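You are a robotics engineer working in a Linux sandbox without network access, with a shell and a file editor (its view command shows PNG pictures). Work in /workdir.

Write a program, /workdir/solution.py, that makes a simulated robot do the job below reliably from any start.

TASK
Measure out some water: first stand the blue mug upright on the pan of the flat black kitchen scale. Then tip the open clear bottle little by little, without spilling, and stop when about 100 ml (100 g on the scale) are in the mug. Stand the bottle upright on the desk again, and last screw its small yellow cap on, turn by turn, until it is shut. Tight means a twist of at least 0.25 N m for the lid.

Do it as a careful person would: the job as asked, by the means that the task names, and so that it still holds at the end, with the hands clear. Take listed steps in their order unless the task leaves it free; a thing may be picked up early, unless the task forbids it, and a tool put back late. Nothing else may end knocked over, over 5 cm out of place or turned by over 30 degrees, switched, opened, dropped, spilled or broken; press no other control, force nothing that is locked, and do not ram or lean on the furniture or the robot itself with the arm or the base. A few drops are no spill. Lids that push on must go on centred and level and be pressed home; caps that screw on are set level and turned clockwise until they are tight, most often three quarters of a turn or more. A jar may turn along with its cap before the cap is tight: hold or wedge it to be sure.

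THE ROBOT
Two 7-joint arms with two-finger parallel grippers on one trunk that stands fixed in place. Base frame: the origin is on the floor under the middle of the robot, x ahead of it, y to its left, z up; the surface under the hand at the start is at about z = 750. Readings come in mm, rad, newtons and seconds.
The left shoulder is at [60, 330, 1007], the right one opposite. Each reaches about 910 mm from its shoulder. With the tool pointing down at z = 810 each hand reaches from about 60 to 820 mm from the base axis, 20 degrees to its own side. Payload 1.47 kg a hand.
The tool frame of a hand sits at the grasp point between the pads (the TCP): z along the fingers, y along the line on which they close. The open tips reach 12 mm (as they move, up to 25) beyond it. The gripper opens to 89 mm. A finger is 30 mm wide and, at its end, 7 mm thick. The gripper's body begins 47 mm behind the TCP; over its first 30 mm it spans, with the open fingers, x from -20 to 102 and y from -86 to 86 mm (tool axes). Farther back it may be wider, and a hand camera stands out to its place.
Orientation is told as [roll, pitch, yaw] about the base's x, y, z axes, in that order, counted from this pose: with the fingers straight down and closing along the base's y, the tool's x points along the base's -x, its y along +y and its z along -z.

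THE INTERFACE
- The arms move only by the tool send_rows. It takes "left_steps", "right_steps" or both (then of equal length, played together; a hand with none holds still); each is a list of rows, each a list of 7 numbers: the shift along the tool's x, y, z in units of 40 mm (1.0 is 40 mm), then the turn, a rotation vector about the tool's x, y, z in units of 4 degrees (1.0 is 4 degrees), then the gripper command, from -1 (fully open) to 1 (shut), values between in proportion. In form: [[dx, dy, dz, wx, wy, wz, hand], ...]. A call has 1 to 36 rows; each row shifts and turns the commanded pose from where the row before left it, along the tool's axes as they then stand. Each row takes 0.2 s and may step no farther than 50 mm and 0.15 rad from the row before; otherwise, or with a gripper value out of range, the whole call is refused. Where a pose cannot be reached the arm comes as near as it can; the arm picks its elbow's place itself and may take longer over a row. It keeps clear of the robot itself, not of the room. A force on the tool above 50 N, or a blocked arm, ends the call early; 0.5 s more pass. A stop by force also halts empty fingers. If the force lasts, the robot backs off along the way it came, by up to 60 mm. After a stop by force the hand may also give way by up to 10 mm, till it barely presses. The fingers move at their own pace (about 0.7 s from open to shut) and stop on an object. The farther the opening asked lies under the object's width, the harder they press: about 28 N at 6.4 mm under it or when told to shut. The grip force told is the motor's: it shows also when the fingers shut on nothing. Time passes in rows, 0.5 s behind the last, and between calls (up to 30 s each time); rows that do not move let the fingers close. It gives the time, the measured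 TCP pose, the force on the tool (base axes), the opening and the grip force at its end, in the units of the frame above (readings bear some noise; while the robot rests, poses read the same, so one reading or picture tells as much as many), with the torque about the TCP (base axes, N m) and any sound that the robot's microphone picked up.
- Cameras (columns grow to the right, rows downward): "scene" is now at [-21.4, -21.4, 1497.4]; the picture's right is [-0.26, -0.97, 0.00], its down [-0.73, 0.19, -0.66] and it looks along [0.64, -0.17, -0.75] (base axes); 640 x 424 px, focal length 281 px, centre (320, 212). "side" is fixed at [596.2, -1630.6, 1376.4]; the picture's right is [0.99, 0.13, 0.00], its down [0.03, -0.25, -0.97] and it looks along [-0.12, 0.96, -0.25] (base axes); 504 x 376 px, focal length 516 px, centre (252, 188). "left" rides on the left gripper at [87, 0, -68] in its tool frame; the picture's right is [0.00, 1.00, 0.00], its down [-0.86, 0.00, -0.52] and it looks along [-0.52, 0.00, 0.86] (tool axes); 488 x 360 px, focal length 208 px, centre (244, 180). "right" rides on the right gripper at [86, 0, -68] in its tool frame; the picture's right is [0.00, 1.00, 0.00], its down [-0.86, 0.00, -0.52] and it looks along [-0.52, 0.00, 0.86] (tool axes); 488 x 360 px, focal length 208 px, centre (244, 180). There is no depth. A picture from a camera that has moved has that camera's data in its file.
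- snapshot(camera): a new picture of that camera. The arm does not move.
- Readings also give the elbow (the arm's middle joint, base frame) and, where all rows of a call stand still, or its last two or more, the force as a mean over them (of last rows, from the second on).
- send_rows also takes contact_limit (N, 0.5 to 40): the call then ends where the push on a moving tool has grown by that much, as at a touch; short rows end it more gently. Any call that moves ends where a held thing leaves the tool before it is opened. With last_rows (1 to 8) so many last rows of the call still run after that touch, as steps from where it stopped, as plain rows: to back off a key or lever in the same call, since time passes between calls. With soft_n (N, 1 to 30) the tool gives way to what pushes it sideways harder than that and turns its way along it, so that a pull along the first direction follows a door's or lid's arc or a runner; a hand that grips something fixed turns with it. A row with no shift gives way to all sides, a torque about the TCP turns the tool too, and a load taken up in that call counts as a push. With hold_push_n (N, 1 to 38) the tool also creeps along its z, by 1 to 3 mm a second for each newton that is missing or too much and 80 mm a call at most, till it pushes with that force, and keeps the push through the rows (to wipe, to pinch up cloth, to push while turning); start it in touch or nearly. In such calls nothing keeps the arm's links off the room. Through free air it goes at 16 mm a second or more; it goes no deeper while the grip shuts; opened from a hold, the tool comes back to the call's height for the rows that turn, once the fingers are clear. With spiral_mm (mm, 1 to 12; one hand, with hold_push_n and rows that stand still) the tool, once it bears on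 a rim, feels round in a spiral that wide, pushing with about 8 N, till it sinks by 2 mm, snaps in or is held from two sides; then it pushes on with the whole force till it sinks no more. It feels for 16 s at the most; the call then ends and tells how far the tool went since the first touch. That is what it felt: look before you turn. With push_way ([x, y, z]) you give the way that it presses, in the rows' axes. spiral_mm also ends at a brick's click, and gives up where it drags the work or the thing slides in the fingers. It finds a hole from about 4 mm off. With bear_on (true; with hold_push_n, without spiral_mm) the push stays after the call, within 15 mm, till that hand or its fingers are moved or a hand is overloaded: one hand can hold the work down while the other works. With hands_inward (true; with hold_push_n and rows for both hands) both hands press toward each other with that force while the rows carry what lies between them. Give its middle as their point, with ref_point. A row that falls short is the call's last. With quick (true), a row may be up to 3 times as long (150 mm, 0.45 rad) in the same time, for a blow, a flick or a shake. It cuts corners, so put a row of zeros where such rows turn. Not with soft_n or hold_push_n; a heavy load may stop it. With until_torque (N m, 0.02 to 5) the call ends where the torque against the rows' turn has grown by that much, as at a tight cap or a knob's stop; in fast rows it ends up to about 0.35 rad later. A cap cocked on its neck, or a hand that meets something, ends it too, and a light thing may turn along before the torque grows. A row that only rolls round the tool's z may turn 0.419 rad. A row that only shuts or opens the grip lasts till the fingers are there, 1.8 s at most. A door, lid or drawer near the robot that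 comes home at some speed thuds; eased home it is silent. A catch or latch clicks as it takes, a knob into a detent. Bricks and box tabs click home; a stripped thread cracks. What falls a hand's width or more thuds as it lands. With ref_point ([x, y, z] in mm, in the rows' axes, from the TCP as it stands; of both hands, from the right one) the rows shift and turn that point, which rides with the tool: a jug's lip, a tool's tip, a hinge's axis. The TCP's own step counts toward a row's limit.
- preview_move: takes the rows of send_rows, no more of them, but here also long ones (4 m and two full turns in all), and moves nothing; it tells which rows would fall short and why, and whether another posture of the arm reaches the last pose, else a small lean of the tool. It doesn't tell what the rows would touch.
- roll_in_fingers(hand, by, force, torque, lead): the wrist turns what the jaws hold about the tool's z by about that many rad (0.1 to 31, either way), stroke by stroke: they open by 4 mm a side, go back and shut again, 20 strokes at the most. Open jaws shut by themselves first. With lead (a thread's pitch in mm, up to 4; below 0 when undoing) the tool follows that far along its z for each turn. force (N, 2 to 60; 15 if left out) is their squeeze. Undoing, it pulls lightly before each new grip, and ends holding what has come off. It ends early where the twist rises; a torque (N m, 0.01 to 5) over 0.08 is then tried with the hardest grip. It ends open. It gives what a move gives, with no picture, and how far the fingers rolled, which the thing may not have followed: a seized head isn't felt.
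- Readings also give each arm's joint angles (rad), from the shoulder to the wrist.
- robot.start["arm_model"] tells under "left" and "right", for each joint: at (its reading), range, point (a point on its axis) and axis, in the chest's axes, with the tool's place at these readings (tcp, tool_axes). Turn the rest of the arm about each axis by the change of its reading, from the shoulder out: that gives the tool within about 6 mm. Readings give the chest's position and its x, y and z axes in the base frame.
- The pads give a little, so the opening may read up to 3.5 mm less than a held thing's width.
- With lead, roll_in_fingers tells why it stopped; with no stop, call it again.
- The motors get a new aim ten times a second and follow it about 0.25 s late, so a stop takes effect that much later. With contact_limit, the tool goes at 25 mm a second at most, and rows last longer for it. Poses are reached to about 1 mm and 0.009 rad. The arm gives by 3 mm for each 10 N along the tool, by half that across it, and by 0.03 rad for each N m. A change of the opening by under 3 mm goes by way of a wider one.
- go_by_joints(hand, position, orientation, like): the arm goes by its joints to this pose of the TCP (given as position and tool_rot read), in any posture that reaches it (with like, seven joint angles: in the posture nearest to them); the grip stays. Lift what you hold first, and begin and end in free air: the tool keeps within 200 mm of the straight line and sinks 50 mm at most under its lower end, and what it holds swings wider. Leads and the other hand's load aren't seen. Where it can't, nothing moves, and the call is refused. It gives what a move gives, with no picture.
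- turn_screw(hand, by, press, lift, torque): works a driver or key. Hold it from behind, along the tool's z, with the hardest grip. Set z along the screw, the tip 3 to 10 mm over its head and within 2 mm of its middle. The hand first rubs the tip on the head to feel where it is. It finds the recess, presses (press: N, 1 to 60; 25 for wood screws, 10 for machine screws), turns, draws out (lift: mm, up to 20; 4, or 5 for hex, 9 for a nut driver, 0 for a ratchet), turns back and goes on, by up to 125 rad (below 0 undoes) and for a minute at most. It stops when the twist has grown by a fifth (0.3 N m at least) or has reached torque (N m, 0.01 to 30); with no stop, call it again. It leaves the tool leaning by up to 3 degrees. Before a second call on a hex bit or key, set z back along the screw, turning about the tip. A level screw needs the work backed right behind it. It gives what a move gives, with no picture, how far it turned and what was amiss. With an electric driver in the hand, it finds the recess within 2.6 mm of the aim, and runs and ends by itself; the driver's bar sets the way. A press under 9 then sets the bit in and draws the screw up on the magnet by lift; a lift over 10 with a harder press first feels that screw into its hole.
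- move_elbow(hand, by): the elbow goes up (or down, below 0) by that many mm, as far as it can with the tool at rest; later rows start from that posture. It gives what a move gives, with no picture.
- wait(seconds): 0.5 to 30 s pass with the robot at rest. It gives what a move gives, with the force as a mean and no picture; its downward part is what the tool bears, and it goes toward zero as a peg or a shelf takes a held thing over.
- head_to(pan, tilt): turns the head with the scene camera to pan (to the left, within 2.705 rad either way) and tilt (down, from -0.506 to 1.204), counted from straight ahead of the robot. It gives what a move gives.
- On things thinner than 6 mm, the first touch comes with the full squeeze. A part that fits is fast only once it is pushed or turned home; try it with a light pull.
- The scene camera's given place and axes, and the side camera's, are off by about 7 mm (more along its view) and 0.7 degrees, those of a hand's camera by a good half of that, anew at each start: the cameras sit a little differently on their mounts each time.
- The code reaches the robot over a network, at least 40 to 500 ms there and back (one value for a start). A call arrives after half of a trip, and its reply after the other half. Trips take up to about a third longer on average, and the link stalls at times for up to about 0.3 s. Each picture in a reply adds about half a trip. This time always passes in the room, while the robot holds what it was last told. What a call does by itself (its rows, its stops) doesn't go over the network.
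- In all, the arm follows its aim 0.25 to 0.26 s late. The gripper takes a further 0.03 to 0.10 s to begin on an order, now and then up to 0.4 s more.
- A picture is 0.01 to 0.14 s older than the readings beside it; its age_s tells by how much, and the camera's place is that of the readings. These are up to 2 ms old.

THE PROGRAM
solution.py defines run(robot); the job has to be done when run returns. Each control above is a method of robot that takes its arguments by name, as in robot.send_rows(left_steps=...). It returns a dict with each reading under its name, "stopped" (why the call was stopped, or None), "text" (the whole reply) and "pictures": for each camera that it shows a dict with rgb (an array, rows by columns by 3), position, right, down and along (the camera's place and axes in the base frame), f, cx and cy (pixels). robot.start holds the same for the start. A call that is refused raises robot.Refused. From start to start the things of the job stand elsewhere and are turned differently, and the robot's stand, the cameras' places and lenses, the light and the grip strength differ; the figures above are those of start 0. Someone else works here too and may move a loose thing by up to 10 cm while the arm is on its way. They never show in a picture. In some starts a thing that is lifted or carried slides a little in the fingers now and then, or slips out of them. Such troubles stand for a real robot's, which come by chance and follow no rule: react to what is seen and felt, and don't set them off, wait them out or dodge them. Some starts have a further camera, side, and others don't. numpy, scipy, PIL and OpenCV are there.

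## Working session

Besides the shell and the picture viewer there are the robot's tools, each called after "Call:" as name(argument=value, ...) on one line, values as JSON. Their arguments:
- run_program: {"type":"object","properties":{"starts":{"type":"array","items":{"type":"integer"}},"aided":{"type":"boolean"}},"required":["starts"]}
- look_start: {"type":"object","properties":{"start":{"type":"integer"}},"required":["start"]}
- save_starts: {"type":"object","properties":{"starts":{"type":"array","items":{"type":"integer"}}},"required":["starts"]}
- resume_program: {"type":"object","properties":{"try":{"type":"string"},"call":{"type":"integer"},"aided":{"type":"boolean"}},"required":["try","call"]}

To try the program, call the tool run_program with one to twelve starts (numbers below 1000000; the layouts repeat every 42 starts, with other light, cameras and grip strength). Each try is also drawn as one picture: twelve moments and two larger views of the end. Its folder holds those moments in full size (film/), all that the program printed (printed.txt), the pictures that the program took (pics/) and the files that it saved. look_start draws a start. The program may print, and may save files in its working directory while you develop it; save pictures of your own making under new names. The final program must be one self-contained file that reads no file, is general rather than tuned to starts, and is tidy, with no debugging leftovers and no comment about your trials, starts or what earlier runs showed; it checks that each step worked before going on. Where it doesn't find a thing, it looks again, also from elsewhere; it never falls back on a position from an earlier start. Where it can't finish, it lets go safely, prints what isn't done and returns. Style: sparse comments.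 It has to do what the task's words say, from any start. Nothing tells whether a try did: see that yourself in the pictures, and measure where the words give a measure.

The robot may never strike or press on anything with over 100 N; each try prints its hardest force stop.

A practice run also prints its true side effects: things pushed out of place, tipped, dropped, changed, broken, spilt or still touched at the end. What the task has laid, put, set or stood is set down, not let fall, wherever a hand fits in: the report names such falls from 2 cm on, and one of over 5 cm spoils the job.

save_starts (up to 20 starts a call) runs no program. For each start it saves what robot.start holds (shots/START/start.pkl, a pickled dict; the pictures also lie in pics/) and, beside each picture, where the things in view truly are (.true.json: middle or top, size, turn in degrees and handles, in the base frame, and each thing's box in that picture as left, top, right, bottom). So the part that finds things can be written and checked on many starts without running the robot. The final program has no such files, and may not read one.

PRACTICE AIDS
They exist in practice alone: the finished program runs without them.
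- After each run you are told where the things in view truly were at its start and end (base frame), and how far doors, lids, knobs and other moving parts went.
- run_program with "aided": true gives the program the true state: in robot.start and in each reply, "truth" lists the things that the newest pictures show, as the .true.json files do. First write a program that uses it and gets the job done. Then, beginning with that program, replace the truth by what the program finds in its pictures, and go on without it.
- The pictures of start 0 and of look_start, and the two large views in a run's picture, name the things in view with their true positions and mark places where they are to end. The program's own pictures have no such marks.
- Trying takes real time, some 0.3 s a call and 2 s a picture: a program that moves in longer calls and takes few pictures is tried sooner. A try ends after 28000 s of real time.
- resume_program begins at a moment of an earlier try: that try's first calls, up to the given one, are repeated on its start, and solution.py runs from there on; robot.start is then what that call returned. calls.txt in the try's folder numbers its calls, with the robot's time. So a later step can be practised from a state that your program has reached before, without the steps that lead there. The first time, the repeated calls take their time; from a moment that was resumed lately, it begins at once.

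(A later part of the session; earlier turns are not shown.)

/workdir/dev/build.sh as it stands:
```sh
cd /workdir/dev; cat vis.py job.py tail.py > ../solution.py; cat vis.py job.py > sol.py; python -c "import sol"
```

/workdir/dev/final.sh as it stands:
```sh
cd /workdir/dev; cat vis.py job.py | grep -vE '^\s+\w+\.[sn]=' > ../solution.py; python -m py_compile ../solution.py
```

Call:
run_program(starts=[1], aided=true)

```text
start 1: the program ran to its end; ended at 427 s after 287 calls; force stops 0; side effects: none; picture: runs/020_start1/film.png
truly, at the start (base frame, mm): mug middle [587.0, -328.0, 797.0], turned 84.0 degrees; kitchen scale pan top [548.0, -120.0, 768.0], turned -90.0 degrees; water bottle middle [588.0, 38.0, 856.0], turned 70.0 degrees; orange desk middle [767.0, 330.0, 375.0], turned -90.0 degrees; kitchen scale tare button middle [444.0, -175.0, 769.0], slid to -0.0 (shut 0.0, open 2.0); kitchen scale middle [530.0, -120.0, 759.0], turned -90.0 degrees; lid middle [500.0, 150.0, 756.0], turned -90.0 degrees
truly, at the end (base frame, mm): mug middle [567.0, -124.0, 815.0], turned -1.0 degrees; kitchen scale pan top [548.0, -120.0, 768.0], turned -90.0 degrees; water bottle middle [433.0, 32.0, 856.0], turned 75.0 degrees; orange desk middle [767.0, 330.0, 375.0], turned -90.0 degrees; lid middle [433.0, 32.0, 960.0], turned 9.0 degrees; kitchen scale tare button middle [444.0, -175.0, 769.0], slid to -0.0 (shut 0.0, open 2.0); kitchen scale middle [530.0, -120.0, 759.0], turned -90.0 degrees; spare white queen middle [672.0, 305.0, 765.0], turned -90.0 degrees; wooden piece tray middle [682.0, 335.0, 757.0], turned -86.0 degrees; spare black queen middle [697.0, 297.0, 765.0], turned -90.0 degrees
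truly, parts that move: kitchen scale tare button slides from 0 (shut) to 2 (open) mm: -0 at the start, -0 to -0 on the way, -0 at the end; clock plus one minute key slides from 0 (shut) to 2 (open) mm: -0 at the start, -0 to -0 on the way, -0 at the end; clock lever turns from -4 (shut) to 4 (open) degrees: 3.5 at the start, 3.5 to 3.5 on the way, 3.5 at the end; clock start and pause key slides from 0 (shut) to 2 (open) mm: -0 at the start, -0 to -0 on the way, -0 at the end; clock reset key slides from 0 (shut) to 2 (open) mm: -0 at the start, -0 to -0 on the way, -0 at the end; top right parts cabinet drawer slides from 0 (shut) to 125 (open) mm: 0 at the start, 0 to 0 on the way, 0 at the end; top desk pedestal drawer slides from 0 (shut) to 455 (open) mm: 0 at the start, 0 to 0 on the way, 0 at the end; tester clear key slides from 0 (shut) to 2 (open) mm: -0 at the start, -0 to -0 on the way, -0 at the end
Done: 99 g of water are in the mug and the bottle is shut.
```

```bash
cd /workdir/dev && sh build.sh && sh final.sh && cd .. && wc -l solution.py && grep -nE 'INJECT|_once|log\.txt|truth|open\(|pickle|\.s ?=|\.n ?=|on_plane' solution.py; tail -n 18 solution.py; ls runs | tail -n 3
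```

```text
1025 solution.py


def run(robot):
    job = Job(robot)
    steps = [('finding the things', job.survey), ('standing the mug on the scale', job.place_mug),
             ('pouring 100 g and standing the bottle', job.measure_water),
             ('screwing the cap on', job.cap_bottle), ('taking the hands away', job.stand_clear)]
    troubles = Stop, robot.Refused
    for i, (_, step) in enumerate(steps):
        try:
            step()
        except troubles as reason:
            print(f'Stopped: {reason}. Not done: ' + '; '.join(name for name, _ in steps[i:]))
            for let_go in (job.release_cap, job.empty_right_hand):
                with suppress(*troubles):
                    let_go()
            return
    print(f'Done: {job.poured} g of water are in the mug and the bottle is shut.')
019_start3
019_start4
020_start1
```

Call:
run_program(starts=[1008,1051,2019,3032,4039,5063,6038,7047,8046,9040,10014,11032])

```text
start 1008: the program ran to its end; ended at 290 s after 213 calls; force stops 0; side effects: none; picture: runs/021_start1008/film.png
truly, at the start (base frame, mm): mug middle [411.0, -317.0, 797.0], turned -129.0 degrees; kitchen scale pan top [498.0, -70.0, 768.0], turned -90.0 degrees; water bottle middle [540.0, 103.0, 856.0], turned -88.0 degrees; orange desk middle [717.0, 380.0, 375.0], turned -90.0 degrees; lid middle [450.0, 200.0, 756.0], turned -90.0 degrees; kitchen scale tare button middle [394.0, -125.0, 769.0], slid to -0.0 (shut 0.0, open 2.0); kitchen scale middle [480.0, -70.0, 759.0], turned -90.0 degrees
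truly, at the end (base frame, mm): mug middle [492.0, -88.0, 815.0], turned -110.0 degrees; kitchen scale pan top [498.0, -70.0, 768.0], turned -90.0 degrees; water bottle middle [416.0, 66.0, 856.0], turned -83.0 degrees; orange desk middle [717.0, 380.0, 375.0], turned -90.0 degrees; lid middle [416.0, 66.0, 960.0], turned -50.0 degrees; kitchen scale tare button middle [394.0, -125.0, 769.0], slid to -0.0 (shut 0.0, open 2.0); kitchen scale middle [480.0, -70.0, 759.0], turned -90.0 degrees; spare white queen middle [622.0, 355.0, 765.0], turned -90.0 degrees; clock lever middle [658.0, 130.0, 800.0], turned to 3.5 degrees (shut -4.0, open 4.0); clock start and pause key middle [615.0, 148.0, 767.0], slid to -0.0 (shut 0.0, open 2.0); spare black queen middle [647.0, 347.0, 765.0], turned -90.0 degrees; clock plus one minute key middle [615.0, 124.0, 767.0], slid to -0.0 (shut 0.0, open 2.0); wooden piece tray middle [632.0, 385.0, 757.0], turned -86.0 degrees; chess clock middle [645.0, 130.0, 773.0], turned -90.0 degrees; clock reset key middle [615.0, 100.0, 767.0], slid to -0.0 (shut 0.0, open 2.0)
truly, parts that move: kitchen scale tare button slides from 0 (shut) to 2 (open) mm: -0 at the start, -0 to -0 on the way, -0 at the end; clock lever turns from -4 (shut) to 4 (open) degrees: 3.5 at the start, 3.5 to 3.5 on the way, 3.5 at the end; tester ping key slides from 0 (shut) to 2 (open) mm: -0 at the start, -0 to -0 on the way, -0 at the end; tester clear key slides from 0 (shut) to 2 (open) mm: -0 at the start, -0 to -0 on the way, -0 at the end; clock start and pause key slides from 0 (shut) to 2 (open) mm: -0 at the start, -0 to -0 on the way, -0 at the end; clock plus one minute key slides from 0 (shut) to 2 (open) mm: -0 at the start, -0 to -0 on the way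, -0 at the end; clock reset key slides from 0 (shut) to 2 (open) mm: -0 at the start, -0 to -0 on the way, -0 at the end; top desk pedestal drawer slides from 0 (shut) to 455 (open) mm: 0 at the start, 0 to 0 on the way, 0 at the end
Done: 96 g of water are in the mug and the bottle is shut.

start 1051: the program ran to its end; ended at 340 s after 209 calls; force stops 0; side effects: none; picture: runs/021_start1051/film.png
truly, at the start (base frame, mm): mug middle [587.0, -328.0, 797.0], turned 84.0 degrees; kitchen scale pan top [548.0, -120.0, 768.0], turned -90.0 degrees; water bottle middle [588.0, 38.0, 856.0], turned 70.0 degrees; orange desk middle [767.0, 330.0, 375.0], turned -90.0 degrees; lid middle [500.0, 150.0, 756.0], turned -90.0 degrees; kitchen scale tare button middle [444.0, -175.0, 769.0], slid to -0.0 (shut 0.0, open 2.0)
truly, at the end (base frame, mm): mug middle [568.0, -119.0, 815.0], turned 0.0 degrees; kitchen scale pan top [548.0, -120.0, 768.0], turned -90.0 degrees; water bottle middle [440.0, 32.0, 856.0], turned 75.0 degrees; orange desk middle [767.0, 330.0, 375.0], turned -90.0 degrees; lid middle [440.0, 32.0, 960.0], turned -33.0 degrees; kitchen scale tare button middle [444.0, -175.0, 769.0], slid to -0.0 (shut 0.0, open 2.0); kitchen scale middle [530.0, -120.0, 759.0], turned -90.0 degrees; spare white queen middle [672.0, 305.0, 765.0], turned -90.0 degrees; wooden piece tray middle [682.0, 335.0, 757.0], turned -86.0 degrees; spare black queen middle [697.0, 297.0, 765.0], turned -90.0 degrees
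truly, parts that move: kitchen scale tare button slides from 0 (shut) to 2 (open) mm: -0 at the start, -0 to -0 on the way, -0 at the end; clock lever turns from -4 (shut) to 4 (open) degrees: 3.5 at the start, 3.5 to 3.5 on the way, 3.5 at the end; clock reset key slides from 0 (shut) to 2 (open) mm: -0 at the start, -0 to -0 on the way, -0 at the end; clock plus one minute key slides from 0 (shut) to 2 (open) mm: -0 at the start, -0 to -0 on the way, -0 at the end; clock start and pause key slides from 0 (shut) to 2 (open) mm: -0 at the start, -0 to -0 on the way, -0 at the end; top right parts cabinet drawer slides from 0 (shut) to 125 (open) mm: 0 at the start, 0 to 0 on the way, 0 at the end; tester clear key slides from 0 (shut) to 2 (open) mm: -0 at the start, -0 to -0 on the way, -0 at the end; tester ping key slides from 0 (shut) to 2 (open) mm: -0 at the start, -0 to -0 on the way, -0 at the end
Done: 100 g of water are in the mug and the bottle is shut.

start 2019: the program ran to its end; ended at 307 s after 242 calls; force stops 0; side effects: none; picture: runs/021_start2019/film.png
truly, at the start (base frame, mm): mug middle [392.0, -294.0, 797.0], turned -63.0 degrees; kitchen scale pan top [448.0, -120.0, 768.0], turned -90.0 degrees; water bottle middle [475.0, 158.0, 856.0], turned -26.0 degrees; orange desk middle [667.0, 330.0, 375.0], turned -90.0 degrees; lid middle [400.0, 150.0, 756.0], turned -90.0 degrees; kitchen scale tare button middle [344.0, -175.0, 769.0], slid to -0.0 (shut 0.0, open 2.0); clock lever middle [608.0, 80.0, 800.0], turned to 3.5 degrees (shut -4.0, open 4.0); kitchen scale middle [430.0, -120.0, 759.0], turned -90.0 degrees; wooden piece tray middle [582.0, 335.0, 757.0], turned -86.0 degrees; chess clock middle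 [595.0, 80.0, 773.0], turned -90.0 degrees; white serial lead middle [687.0, 222.0, 755.0]
truly, at the end (base frame, mm): mug middle [457.0, -136.0, 815.0], turned -60.0 degrees; kitchen scale pan top [448.0, -120.0, 768.0], turned -90.0 degrees; water bottle middle [375.0, 15.0, 856.0], turned -6.0 degrees; orange desk middle [667.0, 330.0, 375.0], turned -90.0 degrees; lid middle [375.0, 15.0, 960.0], turned -119.0 degrees; kitchen scale tare button middle [344.0, -175.0, 769.0], slid to -0.0 (shut 0.0, open 2.0); kitchen scale middle [430.0, -120.0, 759.0], turned -90.0 degrees; spare white queen middle [572.0, 305.0, 765.0], turned -90.0 degrees; spare black queen middle [597.0, 297.0, 765.0], turned -90.0 degrees; wooden piece tray middle [582.0, 335.0, 757.0], turned -86.0 degrees; clock lever middle [608.0, 80.0, 800.0], turned to 3.5 degrees (shut -4.0, open 4.0); clock start and pause key middle [565.0, 98.0, 767.0], slid to -0.0 (shut 0.0, open 2.0); clock plus one minute key middle [565.0, 74.0, 767.0], slid to -0.0 (shut 0.0, open 2.0); chess clock middle [595.0, 80.0, 773.0], turned -90.0 degrees; white serial lead middle [687.0, 222.0, 755.0]; white knight middle [646.0, 461.0, 770.0], turned 4.0 degrees
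truly, parts that move: kitchen scale tare button slides from 0 (shut) to 2 (open) mm: -0 at the start, -0 to -0 on the way, -0 at the end; clock lever turns from -4 (shut) to 4 (open) degrees: 3.5 at the start, 3.5 to 3.5 on the way, 3.5 at the end; clock reset key slides from 0 (shut) to 2 (open) mm: -0 at the start, -0 to -0 on the way, -0 at the end; tester clear key slides from 0 (shut) to 2 (open) mm: -0 at the start, -0 to -0 on the way, -0 at the end; clock start and pause key slides from 0 (shut) to 2 (open) mm: -0 at the start, -0 to -0 on the way, -0 at the end; clock plus one minute key slides from 0 (shut) to 2 (open) mm: -0 at the start, -0 to -0 on the way, -0 at the end; tester ping key slides from 0 (shut) to 2 (open) mm: -0 at the start, -0 to -0 on the way, -0 at the end
Done: 100 g of water are in the mug and the bottle is shut.

start 3032: the program ran to its end; ended at 342 s after 211 calls; force stops 0; side effects: none; picture: runs/021_start3032/film.png
truly, at the start (base frame, mm): mug middle [464.0, -397.0, 797.0], turned -25.0 degrees; kitchen scale pan top [548.0, -120.0, 768.0], turned -90.0 degrees; water bottle middle [509.0, 16.0, 856.0], turned 85.0 degrees; orange desk middle [767.0, 330.0, 375.0], turned -90.0 degrees; kitchen scale tare button middle [444.0, -175.0, 769.0], slid to -0.0 (shut 0.0, open 2.0); kitchen scale middle [530.0, -120.0, 759.0], turned -90.0 degrees; lid middle [500.0, 150.0, 756.0], turned -90.0 degrees
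truly, at the end (base frame, mm): mug middle [562.0, -127.0, 815.0], turned -30.0 degrees; kitchen scale pan top [548.0, -120.0, 768.0], turned -90.0 degrees; water bottle middle [432.0, 33.0, 856.0], turned 75.0 degrees; orange desk middle [767.0, 330.0, 375.0], turned -90.0 degrees; lid middle [432.0, 33.0, 960.0], turned -38.0 degrees; kitchen scale tare button middle [444.0, -175.0, 769.0], slid to -0.0 (shut 0.0, open 2.0); kitchen scale middle [530.0, -120.0, 759.0], turned -90.0 degrees; spare white queen middle [672.0, 305.0, 765.0], turned -90.0 degrees; wooden piece tray middle [682.0, 335.0, 757.0], turned -86.0 degrees; spare black queen middle [697.0, 297.0, 765.0], turned -90.0 degrees
truly, parts that move: kitchen scale tare button slides from 0 (shut) to 2 (open) mm: -0 at the start, -0 to -0 on the way, -0 at the end; clock lever turns from -4 (shut) to 4 (open) degrees: 3.5 at the start, 3.5 to 3.5 on the way, 3.5 at the end; clock start and pause key slides from 0 (shut) to 2 (open) mm: -0 at the start, -0 to -0 on the way, -0 at the end; clock reset key slides from 0 (shut) to 2 (open) mm: -0 at the start, -0 to -0 on the way, -0 at the end; clock plus one minute key slides from 0 (shut) to 2 (open) mm: -0 at the start, -0 to -0 on the way, -0 at the end; tester clear key slides from 0 (shut) to 2 (open) mm: -0 at the start, -0 to -0 on the way, -0 at the end; tester ping key slides from 0 (shut) to 2 (open) mm: -0 at the start, -0 to -0 on the way, -0 at the end
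Done: 101 g of water are in the mug and the bottle is shut.

start 4039: the program ran to its end; ended at 292 s after 222 calls; force stops 0; side effects: none; picture: runs/021_start4039/film.png
truly, at the start (base frame, mm): mug middle [453.0, -349.0, 797.0], turned -92.0 degrees; kitchen scale pan top [548.0, -70.0, 768.0], turned -90.0 degrees; water bottle middle [586.0, 90.0, 856.0], turned 172.0 degrees; orange desk middle [767.0, 380.0, 375.0], turned -90.0 degrees; kitchen scale tare button middle [444.0, -125.0, 769.0], slid to -0.0 (shut 0.0, open 2.0); lid middle [500.0, 200.0, 756.0], turned -90.0 degrees; kitchen scale middle [530.0, -70.0, 759.0], turned -90.0 degrees
truly, at the end (base frame, mm): mug middle [550.0, -88.0, 815.0], turned -91.0 degrees; kitchen scale pan top [548.0, -70.0, 768.0], turned -90.0 degrees; water bottle middle [441.0, 66.0, 856.0], turned 165.0 degrees; orange desk middle [767.0, 380.0, 375.0], turned -90.0 degrees; lid middle [441.0, 66.0, 960.0], turned -38.0 degrees; kitchen scale tare button middle [444.0, -125.0, 769.0], slid to -0.0 (shut 0.0, open 2.0); kitchen scale middle [530.0, -70.0, 759.0], turned -90.0 degrees; spare white queen middle [672.0, 355.0, 765.0], turned -90.0 degrees; clock start and pause key middle [665.0, 148.0, 767.0], slid to -0.0 (shut 0.0, open 2.0); clock lever middle [708.0, 130.0, 800.0], turned to 3.5 degrees (shut -4.0, open 4.0); spare black queen middle [697.0, 347.0, 765.0], turned -90.0 degrees; clock plus one minute key middle [665.0, 124.0, 767.0], slid to -0.0 (shut 0.0, open 2.0); clock reset key middle [665.0, 100.0, 767.0], slid to -0.0 (shut 0.0, open 2.0)
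truly, parts that move: kitchen scale tare button slides from 0 (shut) to 2 (open) mm: -0 at the start, -0 to -0 on the way, -0 at the end; clock lever turns from -4 (shut) to 4 (open) degrees: 3.5 at the start, 3.5 to 3.5 on the way, 3.5 at the end; clock start and pause key slides from 0 (shut) to 2 (open) mm: -0 at the start, -0 to -0 on the way, -0 at the end; clock plus one minute key slides from 0 (shut) to 2 (open) mm: -0 at the start, -0 to -0 on the way, -0 at the end; clock reset key slides from 0 (shut) to 2 (open) mm: -0 at the start, -0 to -0 on the way, -0 at the end; top desk pedestal drawer slides from 0 (shut) to 455 (open) mm: 0 at the start, 0 to 0 on the way, 0 at the end; tester clear key slides from 0 (shut) to 2 (open) mm: -0 at the start, -0 to -0 on the way, -0 at the end; tester ping key slides from 0 (shut) to 2 (open) mm: -0 at the start, -0 to -0 on the way, -0 at the end
Done: 101 g of water are in the mug and the bottle is shut.

start 5063: the program ran to its end; ended at 360 s after 219 calls; force stops 0; side effects: none; picture: runs/021_start5063/film.png
truly, at the start (base frame, mm): mug middle [519.0, -360.0, 797.0], turned -158.0 degrees; kitchen scale pan top [548.0, -70.0, 768.0], turned -90.0 degrees; water bottle middle [530.0, 66.0, 856.0], turned 100.0 degrees; orange desk middle [767.0, 380.0, 375.0], turned -90.0 degrees; lid middle [500.0, 200.0, 756.0], turned -90.0 degrees
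truly, at the end (base frame, mm): mug middle [563.0, -82.0, 815.0], turned -40.0 degrees; kitchen scale pan top [548.0, -70.0, 768.0], turned -90.0 degrees; water bottle middle [440.0, 64.0, 856.0], turned 102.0 degrees; orange desk middle [767.0, 380.0, 375.0], turned -90.0 degrees; lid middle [440.0, 64.0, 960.0], turned -43.0 degrees; kitchen scale tare button middle [444.0, -125.0, 769.0], slid to -0.0 (shut 0.0, open 2.0); kitchen scale middle [530.0, -70.0, 759.0], turned -90.0 degrees; spare white queen middle [672.0, 355.0, 765.0], turned -90.0 degrees; clock start and pause key middle [665.0, 148.0, 767.0], slid to -0.0 (shut 0.0, open 2.0); clock lever middle [708.0, 130.0, 800.0], turned to 3.5 degrees (shut -4.0, open 4.0); clock plus one minute key middle [665.0, 124.0, 767.0], slid to -0.0 (shut 0.0, open 2.0); spare black queen middle [697.0, 347.0, 765.0], turned -90.0 degrees
truly, parts that move: clock lever turns from -4 (shut) to 4 (open) degrees: 3.5 at the start, 3.5 to 3.5 on the way, 3.5 at the end; kitchen scale tare button slides from 0 (shut) to 2 (open) mm: -0 at the start, -0 to -0 on the way, -0 at the end; clock start and pause key slides from 0 (shut) to 2 (open) mm: -0 at the start, -0 to -0 on the way, -0 at the end; clock reset key slides from 0 (shut) to 2 (open) mm: -0 at the start, -0 to -0 on the way, -0 at the end; clock plus one minute key slides from 0 (shut) to 2 (open) mm: -0 at the start, -0 to -0 on the way, -0 at the end; tester clear key slides from 0 (shut) to 2 (open) mm: -0 at the start, -0 to -0 on the way, -0 at the end; tester ping key slides from 0 (shut) to 2 (open) mm: -0 at the start, -0 to -0 on the way, -0 at the end
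Done: 97 g of water are in the mug and the bottle is shut.

start 6038: the program ran to its end; ended at 388 s after 269 calls; force stops 0; side effects: none; picture: runs/021_start6038/film.png
truly, at the start (base frame, mm): mug middle [391.0, -206.0, 797.0], turned -41.0 degrees; kitchen scale pan top [448.0, -20.0, 768.0], turned -90.0 degrees; water bottle middle [312.0, 175.0, 856.0], turned 113.0 degrees; orange desk middle [667.0, 430.0, 375.0], turned -90.0 degrees; kitchen scale tare button middle [344.0, -75.0, 769.0], slid to -0.0 (shut 0.0, open 2.0); kitchen scale middle [430.0, -20.0, 759.0], turned -90.0 degrees; lid middle [400.0, 250.0, 756.0], turned -90.0 degrees; pen middle [620.0, -200.0, 755.0], turned -10.0 degrees
truly, at the end (base frame, mm): mug middle [459.0, -29.0, 815.0], turned -40.0 degrees; kitchen scale pan top [448.0, -20.0, 768.0], turned -90.0 degrees; water bottle middle [379.0, 118.0, 856.0], turned 93.0 degrees; orange desk middle [667.0, 430.0, 375.0], turned -90.0 degrees; lid middle [379.0, 118.0, 960.0], turned -58.0 degrees; kitchen scale tare button middle [344.0, -75.0, 769.0], slid to -0.0 (shut 0.0, open 2.0); kitchen scale middle [430.0, -20.0, 759.0], turned -90.0 degrees; clock lever middle [608.0, 180.0, 800.0], turned to 3.5 degrees (shut -4.0, open 4.0); clock start and pause key middle [565.0, 198.0, 767.0], slid to -0.0 (shut 0.0, open 2.0); clock plus one minute key middle [565.0, 174.0, 767.0], slid to -0.0 (shut 0.0, open 2.0); chess clock middle [595.0, 180.0, 773.0], turned -90.0 degrees; clock reset key middle [565.0, 150.0, 767.0], slid to -0.0 (shut 0.0, open 2.0); spare white queen middle [572.0, 405.0, 765.0], turned -90.0 degrees; spare black queen middle [597.0, 397.0, 765.0], turned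 -90.0 degrees; wooden piece tray middle [582.0, 435.0, 757.0], turned -86.0 degrees; white jack plug middle [665.0, 236.0, 754.0], turned 9.0 degrees
truly, parts that move: kitchen scale tare button slides from 0 (shut) to 2 (open) mm: -0 at the start, -0 to -0 on the way, -0 at the end; clock lever turns from -4 (shut) to 4 (open) degrees: 3.5 at the start, 3.5 to 3.5 on the way, 3.5 at the end; tester clear key slides from 0 (shut) to 2 (open) mm: -0 at the start, -0 to -0 on the way, -0 at the end; tester ping key slides from 0 (shut) to 2 (open) mm: -0 at the start, -0 to -0 on the way, -0 at the end; clock plus one minute key slides from 0 (shut) to 2 (open) mm: -0 at the start, -0 to -0 on the way, -0 at the end; clock reset key slides from 0 (shut) to 2 (open) mm: -0 at the start, -0 to -0 on the way, -0 at the end; clock start and pause key slides from 0 (shut) to 2 (open) mm: -0 at the start, -0 to -0 on the way, -0 at the end
Done: 102 g of water are in the mug and the bottle is shut.

start 7047: the program ran to its end; ended at 276 s after 211 calls; force stops 0; side effects: none; picture: runs/021_start7047/film.png
truly, at the start (base frame, mm): mug middle [412.0, -219.0, 797.0], turned 30.0 degrees; kitchen scale pan top [498.0, -20.0, 768.0], turned -90.0 degrees; water bottle middle [371.0, 229.0, 856.0], turned 120.0 degrees; orange desk middle [717.0, 430.0, 375.0], turned -90.0 degrees; kitchen scale tare button middle [394.0, -75.0, 769.0], slid to -0.0 (shut 0.0, open 2.0); kitchen scale middle [480.0, -20.0, 759.0], turned -90.0 degrees; lid middle [450.0, 250.0, 756.0], turned -90.0 degrees
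truly, at the end (base frame, mm): mug middle [518.0, -22.0, 815.0], turned -1.0 degrees; kitchen scale pan top [498.0, -20.0, 768.0], turned -90.0 degrees; water bottle middle [410.0, 118.0, 856.0], turned 112.0 degrees; orange desk middle [717.0, 430.0, 375.0], turned -90.0 degrees; lid middle [410.0, 118.0, 960.0], turned -46.0 degrees; kitchen scale tare button middle [394.0, -75.0, 769.0], slid to -0.0 (shut 0.0, open 2.0); kitchen scale middle [480.0, -20.0, 759.0], turned -90.0 degrees; clock lever middle [658.0, 180.0, 800.0], turned to 3.5 degrees (shut -4.0, open 4.0); clock plus one minute key middle [615.0, 174.0, 767.0], slid to -0.0 (shut 0.0, open 2.0); clock reset key middle [615.0, 150.0, 767.0], slid to -0.0 (shut 0.0, open 2.0); chess clock middle [645.0, 180.0, 773.0], turned -90.0 degrees; spare white queen middle [622.0, 405.0, 765.0], turned -90.0 degrees; spare black queen middle [647.0, 397.0, 765.0], turned -90.0 degrees; wooden piece tray middle [632.0, 435.0, 757.0], turned -86.0 degrees
truly, parts that move: kitchen scale tare button slides from 0 (shut) to 2 (open) mm: -0 at the start, -0 to -0 on the way, -0 at the end; clock lever turns from -4 (shut) to 4 (open) degrees: 3.5 at the start, 3.5 to 3.5 on the way, 3.5 at the end; tester clear key slides from 0 (shut) to 2 (open) mm: -0 at the start, -0 to -0 on the way, -0 at the end; tester ping key slides from 0 (shut) to 2 (open) mm: -0 at the start, -0 to -0 on the way, -0 at the end; clock plus one minute key slides from 0 (shut) to 2 (open) mm: -0 at the start, -0 to -0 on the way, -0 at the end; clock start and pause key slides from 0 (shut) to 2 (open) mm: -0 at the start, -0 to -0 on the way, -0 at the end; clock reset key slides from 0 (shut) to 2 (open) mm: -0 at the start, -0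 to -0 on the way, -0 at the end
Done: 96 g of water are in the mug and the bottle is shut.

start 8046: the program ran to its end; ended at 323 s after 221 calls; force stops 0; side effects: none; picture: runs/021_start8046/film.png
truly, at the start (base frame, mm): mug middle [479.0, -208.0, 797.0], turned 29.0 degrees; kitchen scale pan top [498.0, -20.0, 768.0], turned -90.0 degrees; water bottle middle [371.0, 228.0, 856.0], turned 40.0 degrees; orange desk middle [716.0, 430.0, 375.0], turned -90.0 degrees; lid middle [450.0, 250.0, 756.0], turned -90.0 degrees; kitchen scale tare button middle [394.0, -75.0, 769.0], slid to -0.0 (shut 0.0, open 2.0); clock lever middle [658.0, 180.0, 800.0], turned to 3.5 degrees (shut -4.0, open 4.0); kitchen scale middle [480.0, -20.0, 759.0], turned -90.0 degrees; chess clock middle [645.0, 180.0, 773.0], turned -90.0 degrees
truly, at the end (base frame, mm): mug middle [513.0, -19.0, 815.0], turned 0.0 degrees; kitchen scale pan top [498.0, -20.0, 768.0], turned -90.0 degrees; water bottle middle [408.0, 117.0, 856.0], turned 23.0 degrees; orange desk middle [716.0, 430.0, 375.0], turned -90.0 degrees; lid middle [408.0, 117.0, 960.0], turned -48.0 degrees; kitchen scale tare button middle [394.0, -75.0, 769.0], slid to -0.0 (shut 0.0, open 2.0); kitchen scale middle [480.0, -20.0, 759.0], turned -90.0 degrees; clock lever middle [658.0, 180.0, 800.0], turned to 3.5 degrees (shut -4.0, open 4.0); clock start and pause key middle [615.0, 198.0, 767.0], slid to -0.0 (shut 0.0, open 2.0); clock plus one minute key middle [615.0, 174.0, 767.0], slid to -0.0 (shut 0.0, open 2.0); clock reset key middle [615.0, 150.0, 767.0], slid to -0.0 (shut 0.0, open 2.0); chess clock middle [645.0, 180.0, 773.0], turned -90.0 degrees;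 spare white queen middle [622.0, 405.0, 765.0], turned -90.0 degrees; spare black queen middle [647.0, 397.0, 765.0], turned -90.0 degrees; wooden piece tray middle [632.0, 435.0, 757.0], turned -86.0 degrees
truly, parts that move: kitchen scale tare button slides from 0 (shut) to 2 (open) mm: -0 at the start, -0 to -0 on the way, -0 at the end; clock lever turns from -4 (shut) to 4 (open) degrees: 3.5 at the start, 3.5 to 3.5 on the way, 3.5 at the end; clock plus one minute key slides from 0 (shut) to 2 (open) mm: -0 at the start, -0 to -0 on the way, -0 at the end; tester clear key slides from 0 (shut) to 2 (open) mm: -0 at the start, -0 to -0 on the way, -0 at the end; tester ping key slides from 0 (shut) to 2 (open) mm: -0 at the start, -0 to -0 on the way, -0 at the end; clock reset key slides from 0 (shut) to 2 (open) mm: -0 at the start, -0 to -0 on the way, -0 at the end; clock start and pause key slides from 0 (shut) to 2 (open) mm: -0 at the start, -0 to -0 on the way, -0 at the end
Done: 98 g of water are in the mug and the bottle is shut.

start 9040: the program ran to its end; ended at 373 s after 239 calls; force stops 0; side effects: none; picture: runs/021_start9040/film.png
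truly, at the start (base frame, mm): mug middle [438.0, -305.0, 797.0], turned -133.0 degrees; kitchen scale pan top [498.0, -120.0, 768.0], turned -90.0 degrees; water bottle middle [496.0, 70.0, 856.0], turned 5.0 degrees; orange desk middle [717.0, 330.0, 375.0], turned -90.0 degrees; kitchen scale tare button middle [394.0, -175.0, 769.0], slid to -0.0 (shut 0.0, open 2.0); kitchen scale middle [480.0, -120.0, 759.0], turned -90.0 degrees; lid middle [450.0, 150.0, 756.0], turned -90.0 degrees
truly, at the end (base frame, mm): mug middle [491.0, -136.0, 815.0], turned -111.0 degrees; kitchen scale pan top [498.0, -120.0, 768.0], turned -90.0 degrees; water bottle middle [405.0, 16.0, 856.0], turned 21.0 degrees; orange desk middle [717.0, 330.0, 375.0], turned -90.0 degrees; lid middle [405.0, 16.0, 960.0], turned -57.0 degrees; kitchen scale tare button middle [394.0, -174.0, 769.0], slid to -0.0 (shut 0.0, open 2.0); kitchen scale middle [480.0, -120.0, 759.0], turned -90.0 degrees; spare white queen middle [622.0, 305.0, 765.0], turned -90.0 degrees; spare black queen middle [647.0, 297.0, 765.0], turned -90.0 degrees; wooden piece tray middle [632.0, 335.0, 757.0], turned -86.0 degrees; clock start and pause key middle [615.0, 98.0, 767.0], slid to -0.0 (shut 0.0, open 2.0); clock lever middle [658.0, 80.0, 800.0], turned to 3.5 degrees (shut -4.0, open 4.0); clock reset key middle [615.0, 50.0, 767.0], slid to -0.0 (shut 0.0, open 2.0); clock plus one minute key middle [615.0, 74.0, 767.0], slid to -0.0 (shut 0.0, open 2.0)
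truly, parts that move: kitchen scale tare button slides from 0 (shut) to 2 (open) mm: -0 at the start, -0 to -0 on the way, -0 at the end; clock lever turns from -4 (shut) to 4 (open) degrees: 3.5 at the start, 3.5 to 3.5 on the way, 3.5 at the end; clock plus one minute key slides from 0 (shut) to 2 (open) mm: -0 at the start, -0 to -0 on the way, -0 at the end; clock reset key slides from 0 (shut) to 2 (open) mm: -0 at the start, -0 to -0 on the way, -0 at the end; tester ping key slides from 0 (shut) to 2 (open) mm: -0 at the start, -0 to -0 on the way, -0 at the end; tester clear key slides from 0 (shut) to 2 (open) mm: -0 at the start, -0 to -0 on the way, -0 at the end; clock start and pause key slides from 0 (shut) to 2 (open) mm: -0 at the start, -0 to -0 on the way, -0 at the end
Done: 99 g of water are in the mug and the bottle is shut.

start 10014: the program ran to its end; ended at 459 s after 260 calls; force stops 0; side effects: none; picture: runs/021_start10014/film.png
truly, at the start (base frame, mm): mug middle [438.0, -359.0, 797.0], turned 62.0 degrees; kitchen scale pan top [448.0, -120.0, 768.0], turned -90.0 degrees; water bottle middle [359.0, 79.0, 856.0], turned -102.0 degrees; orange desk middle [667.0, 330.0, 375.0], turned -90.0 degrees; lid middle [400.0, 150.0, 756.0], turned -90.0 degrees; kitchen scale tare button middle [344.0, -175.0, 769.0], slid to -0.0 (shut 0.0, open 2.0); clock lever middle [608.0, 80.0, 800.0], turned to 3.5 degrees (shut -4.0, open 4.0); kitchen scale middle [430.0, -120.0, 759.0], turned -90.0 degrees; chess clock middle [595.0, 80.0, 773.0], turned -90.0 degrees
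truly, at the end (base frame, mm): mug middle [465.0, -119.0, 815.0], turned -1.0 degrees; kitchen scale pan top [448.0, -120.0, 768.0], turned -90.0 degrees; water bottle middle [378.0, 17.0, 856.0], turned -117.0 degrees; orange desk middle [667.0, 330.0, 375.0], turned -90.0 degrees; lid middle [378.0, 17.0, 960.0], turned -67.0 degrees; kitchen scale tare button middle [344.0, -175.0, 769.0], slid to -0.0 (shut 0.0, open 2.0); kitchen scale middle [430.0, -120.0, 759.0], turned -90.0 degrees; spare white queen middle [572.0, 305.0, 765.0], turned -90.0 degrees; spare black queen middle [597.0, 297.0, 765.0], turned -90.0 degrees; wooden piece tray middle [582.0, 335.0, 757.0], turned -86.0 degrees; clock lever middle [608.0, 80.0, 800.0], turned to 3.5 degrees (shut -4.0, open 4.0); chess clock middle [595.0, 80.0, 773.0], turned -90.0 degrees; white rook middle [646.0, 446.0, 770.0], turned -98.0 degrees; white serial lead middle [687.0, 222.0, 755.0]
truly, parts that move: kitchen scale tare button slides from 0 (shut) to 2 (open) mm: -0 at the start, -0 to -0 on the way, -0 at the end; clock lever turns from -4 (shut) to 4 (open) degrees: 3.5 at the start, 3.5 to 3.5 on the way, 3.5 at the end; clock start and pause key slides from 0 (shut) to 2 (open) mm: -0 at the start, -0 to -0 on the way, -0 at the end; clock plus one minute key slides from 0 (shut) to 2 (open) mm: -0 at the start, -0 to -0 on the way, -0 at the end; clock reset key slides from 0 (shut) to 2 (open) mm: -0 at the start, -0 to -0 on the way, -0 at the end; tester ping key slides from 0 (shut) to 2 (open) mm: -0 at the start, -0 to -0 on the way, -0 at the end; tester clear key slides from 0 (shut) to 2 (open) mm: -0 at the start, -0 to -0 on the way, -0 at the end; top desk pedestal drawer slides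 from 0 (shut) to 455 (open) mm: 0 at the start, 0 to 0 on the way, 0 at the end
Done: 102 g of water are in the mug and the bottle is shut.

start 11032: the program ran to its end; ended at 282 s after 219 calls; force stops 0; side effects: none; picture: runs/021_start11032/film.png
truly, at the start (base frame, mm): mug middle [435.0, -289.0, 797.0], turned -18.0 degrees; kitchen scale pan top [448.0, -70.0, 768.0], turned -90.0 degrees; water bottle middle [326.0, 126.0, 856.0], turned -8.0 degrees; orange desk middle [666.0, 380.0, 375.0], turned -90.0 degrees; kitchen scale tare button middle [344.0, -125.0, 769.0], slid to -0.0 (shut 0.0, open 2.0); kitchen scale middle [430.0, -70.0, 759.0], turned -90.0 degrees; lid middle [400.0, 200.0, 756.0], turned -90.0 degrees; clock lever middle [608.0, 130.0, 800.0], turned to 3.5 degrees (shut -4.0, open 4.0); pen middle [620.0, -250.0, 755.0], turned -10.0 degrees; chess clock middle [595.0, 130.0, 773.0], turned -90.0 degrees
truly, at the end (base frame, mm): mug middle [464.0, -78.0, 815.0], turned -21.0 degrees; kitchen scale pan top [448.0, -70.0, 768.0], turned -90.0 degrees; water bottle middle [380.0, 64.0, 856.0], turned -28.0 degrees; orange desk middle [666.0, 380.0, 375.0], turned -90.0 degrees; lid middle [380.0, 64.0, 960.0], turned -60.0 degrees; kitchen scale tare button middle [344.0, -125.0, 769.0], slid to -0.0 (shut 0.0, open 2.0); kitchen scale middle [430.0, -70.0, 759.0], turned -90.0 degrees; spare white queen middle [572.0, 355.0, 765.0], turned -90.0 degrees; clock lever middle [608.0, 130.0, 800.0], turned to 3.5 degrees (shut -4.0, open 4.0); clock start and pause key middle [565.0, 148.0, 767.0], slid to -0.0 (shut 0.0, open 2.0); spare black queen middle [597.0, 347.0, 765.0], turned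 -90.0 degrees; wooden piece tray middle [582.0, 385.0, 757.0], turned -86.0 degrees; chess clock middle [595.0, 130.0, 773.0], turned -90.0 degrees; white jack plug middle [665.0, 186.0, 754.0], turned 9.0 degrees; white serial lead middle [687.0, 272.0, 755.0]
truly, parts that move: kitchen scale tare button slides from 0 (shut) to 2 (open) mm: -0 at the start, -0 to -0 on the way, -0 at the end; clock lever turns from -4 (shut) to 4 (open) degrees: 3.5 at the start, 3.5 to 3.5 on the way, 3.5 at the end; tester ping key slides from 0 (shut) to 2 (open) mm: -0 at the start, -0 to -0 on the way, -0 at the end; tester clear key slides from 0 (shut) to 2 (open) mm: -0 at the start, -0 to -0 on the way, -0 at the end; clock start and pause key slides from 0 (shut) to 2 (open) mm: -0 at the start, -0 to -0 on the way, -0 at the end; clock plus one minute key slides from 0 (shut) to 2 (open) mm: -0 at the start, -0 to -0 on the way, -0 at the end; clock reset key slides from 0 (shut) to 2 (open) mm: -0 at the start, -0 to -0 on the way, -0 at the end; top desk pedestal drawer slides from 0 (shut) to 455 (open) mm: 0 at the start, 0 to 0 on the way, 0 at the end
Done: 97 g of water are in the mug and the bottle is shut.
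```

```bash
cd /workdir && ls -d runs/021* && wc -l solution.py && for d in runs/021*; do echo "== $d"; cat $d/printed.txt | tail -15; ls $d | head -20; done 2>&1 | head -250
```

```text
runs/021_start10014
runs/021_start1008
runs/021_start1051
runs/021_start11032
runs/021_start2019
runs/021_start3032
runs/021_start4039
runs/021_start5063
runs/021_start6038
runs/021_start7047
runs/021_start8046
runs/021_start9040
1025 solution.py
== runs/021_start10014
Done: 102 g of water are in the mug and the bottle is shut.
calls.txt
film
film.png
pics
printed.txt
solution.py
== runs/021_start1008
Done: 96 g of water are in the mug and the bottle is shut.
calls.txt
film
film.png
pics
printed.txt
solution.py
== runs/021_start1051
Done: 100 g of water are in the mug and the bottle is shut.
calls.txt
film
film.png
pics
printed.txt
solution.py
== runs/021_start11032
Done: 97 g of water are in the mug and the bottle is shut.
calls.txt
film
film.png
pics
printed.txt
solution.py
== runs/021_start2019
Done: 100 g of water are in the mug and the bottle is shut.
calls.txt
film
film.png
pics
printed.txt
solution.py
== runs/021_start3032
Done: 101 g of water are in the mug and the bottle is shut.
calls.txt
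film
film.png
pics
printed.txt
solution.py
== runs/021_start4039
Done: 101 g of water are in the mug and the bottle is shut.
calls.txt
film
film.png
pics
printed.txt
solution.py
== runs/021_start5063
Done: 97 g of water are in the mug and the bottle is shut.
calls.txt
film
film.png
pics
printed.txt
solution.py
== runs/021_start6038
Done: 102 g of water are in the mug and the bottle is shut.
calls.txt
film
film.png
pics
printed.txt
solution.py
== runs/021_start7047
Done: 96 g of water are in the mug and the bottle is shut.
calls.txt
film
film.png
pics
printed.txt
solution.py
== runs/021_start8046
Done: 98 g of water are in the mug and the bottle is shut.
calls.txt
film
film.png
pics
printed.txt
solution.py
== runs/021_start9040
Done: 99 g of water are in the mug and the bottle is shut.
calls.txt
film
film.png
pics
printed.txt
solution.py
```

```bash
cd /workdir && for d in runs/021*; do echo "== $d $(wc -l < $d/calls.txt)"; grep -n -i -E "slip|slid|thud|left the|leaves|drop|force stop|blocked|refus" $d/calls.txt | cut -c1-220 | head; done; head -30 runs/021_start2019/calls.txt | cut -c1-250
```

```text
== runs/021_start10014 260
== runs/021_start1008 213
== runs/021_start1051 209
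== runs/021_start11032 218
== runs/021_start2019 242
== runs/021_start3032 211
== runs/021_start4039 221
== runs/021_start5063 219
== runs/021_start6038 269
== runs/021_start7047 210
== runs/021_start8046 221
== runs/021_start9040 239
1 1.6 s go_by_joints
2 2.8 s go_by_joints
3 2.9 s snapshot
4 4.5 s send_rows
5 4.6 s snapshot
6 8.2 s send_rows
7 8.3 s snapshot
8 11.7 s send_rows
9 11.8 s snapshot
10 15.6 s send_rows
11 15.7 s snapshot
12 18.6 s send_rows
13 23.8 s go_by_joints
14 23.9 s snapshot
15 25.7 s send_rows
16 25.8 s snapshot
17 29.4 s send_rows
18 29.5 s snapshot
19 32.9 s send_rows
20 33.0 s snapshot
21 36.8 s send_rows
22 36.9 s snapshot
23 39.7 s send_rows
24 44.8 s go_by_joints
25 46.2 s send_rows
26 46.3 s snapshot
27 46.5 s snapshot
28 48.2 s send_rows
29 49.4 s send_rows
30 49.5 s snapshot
```

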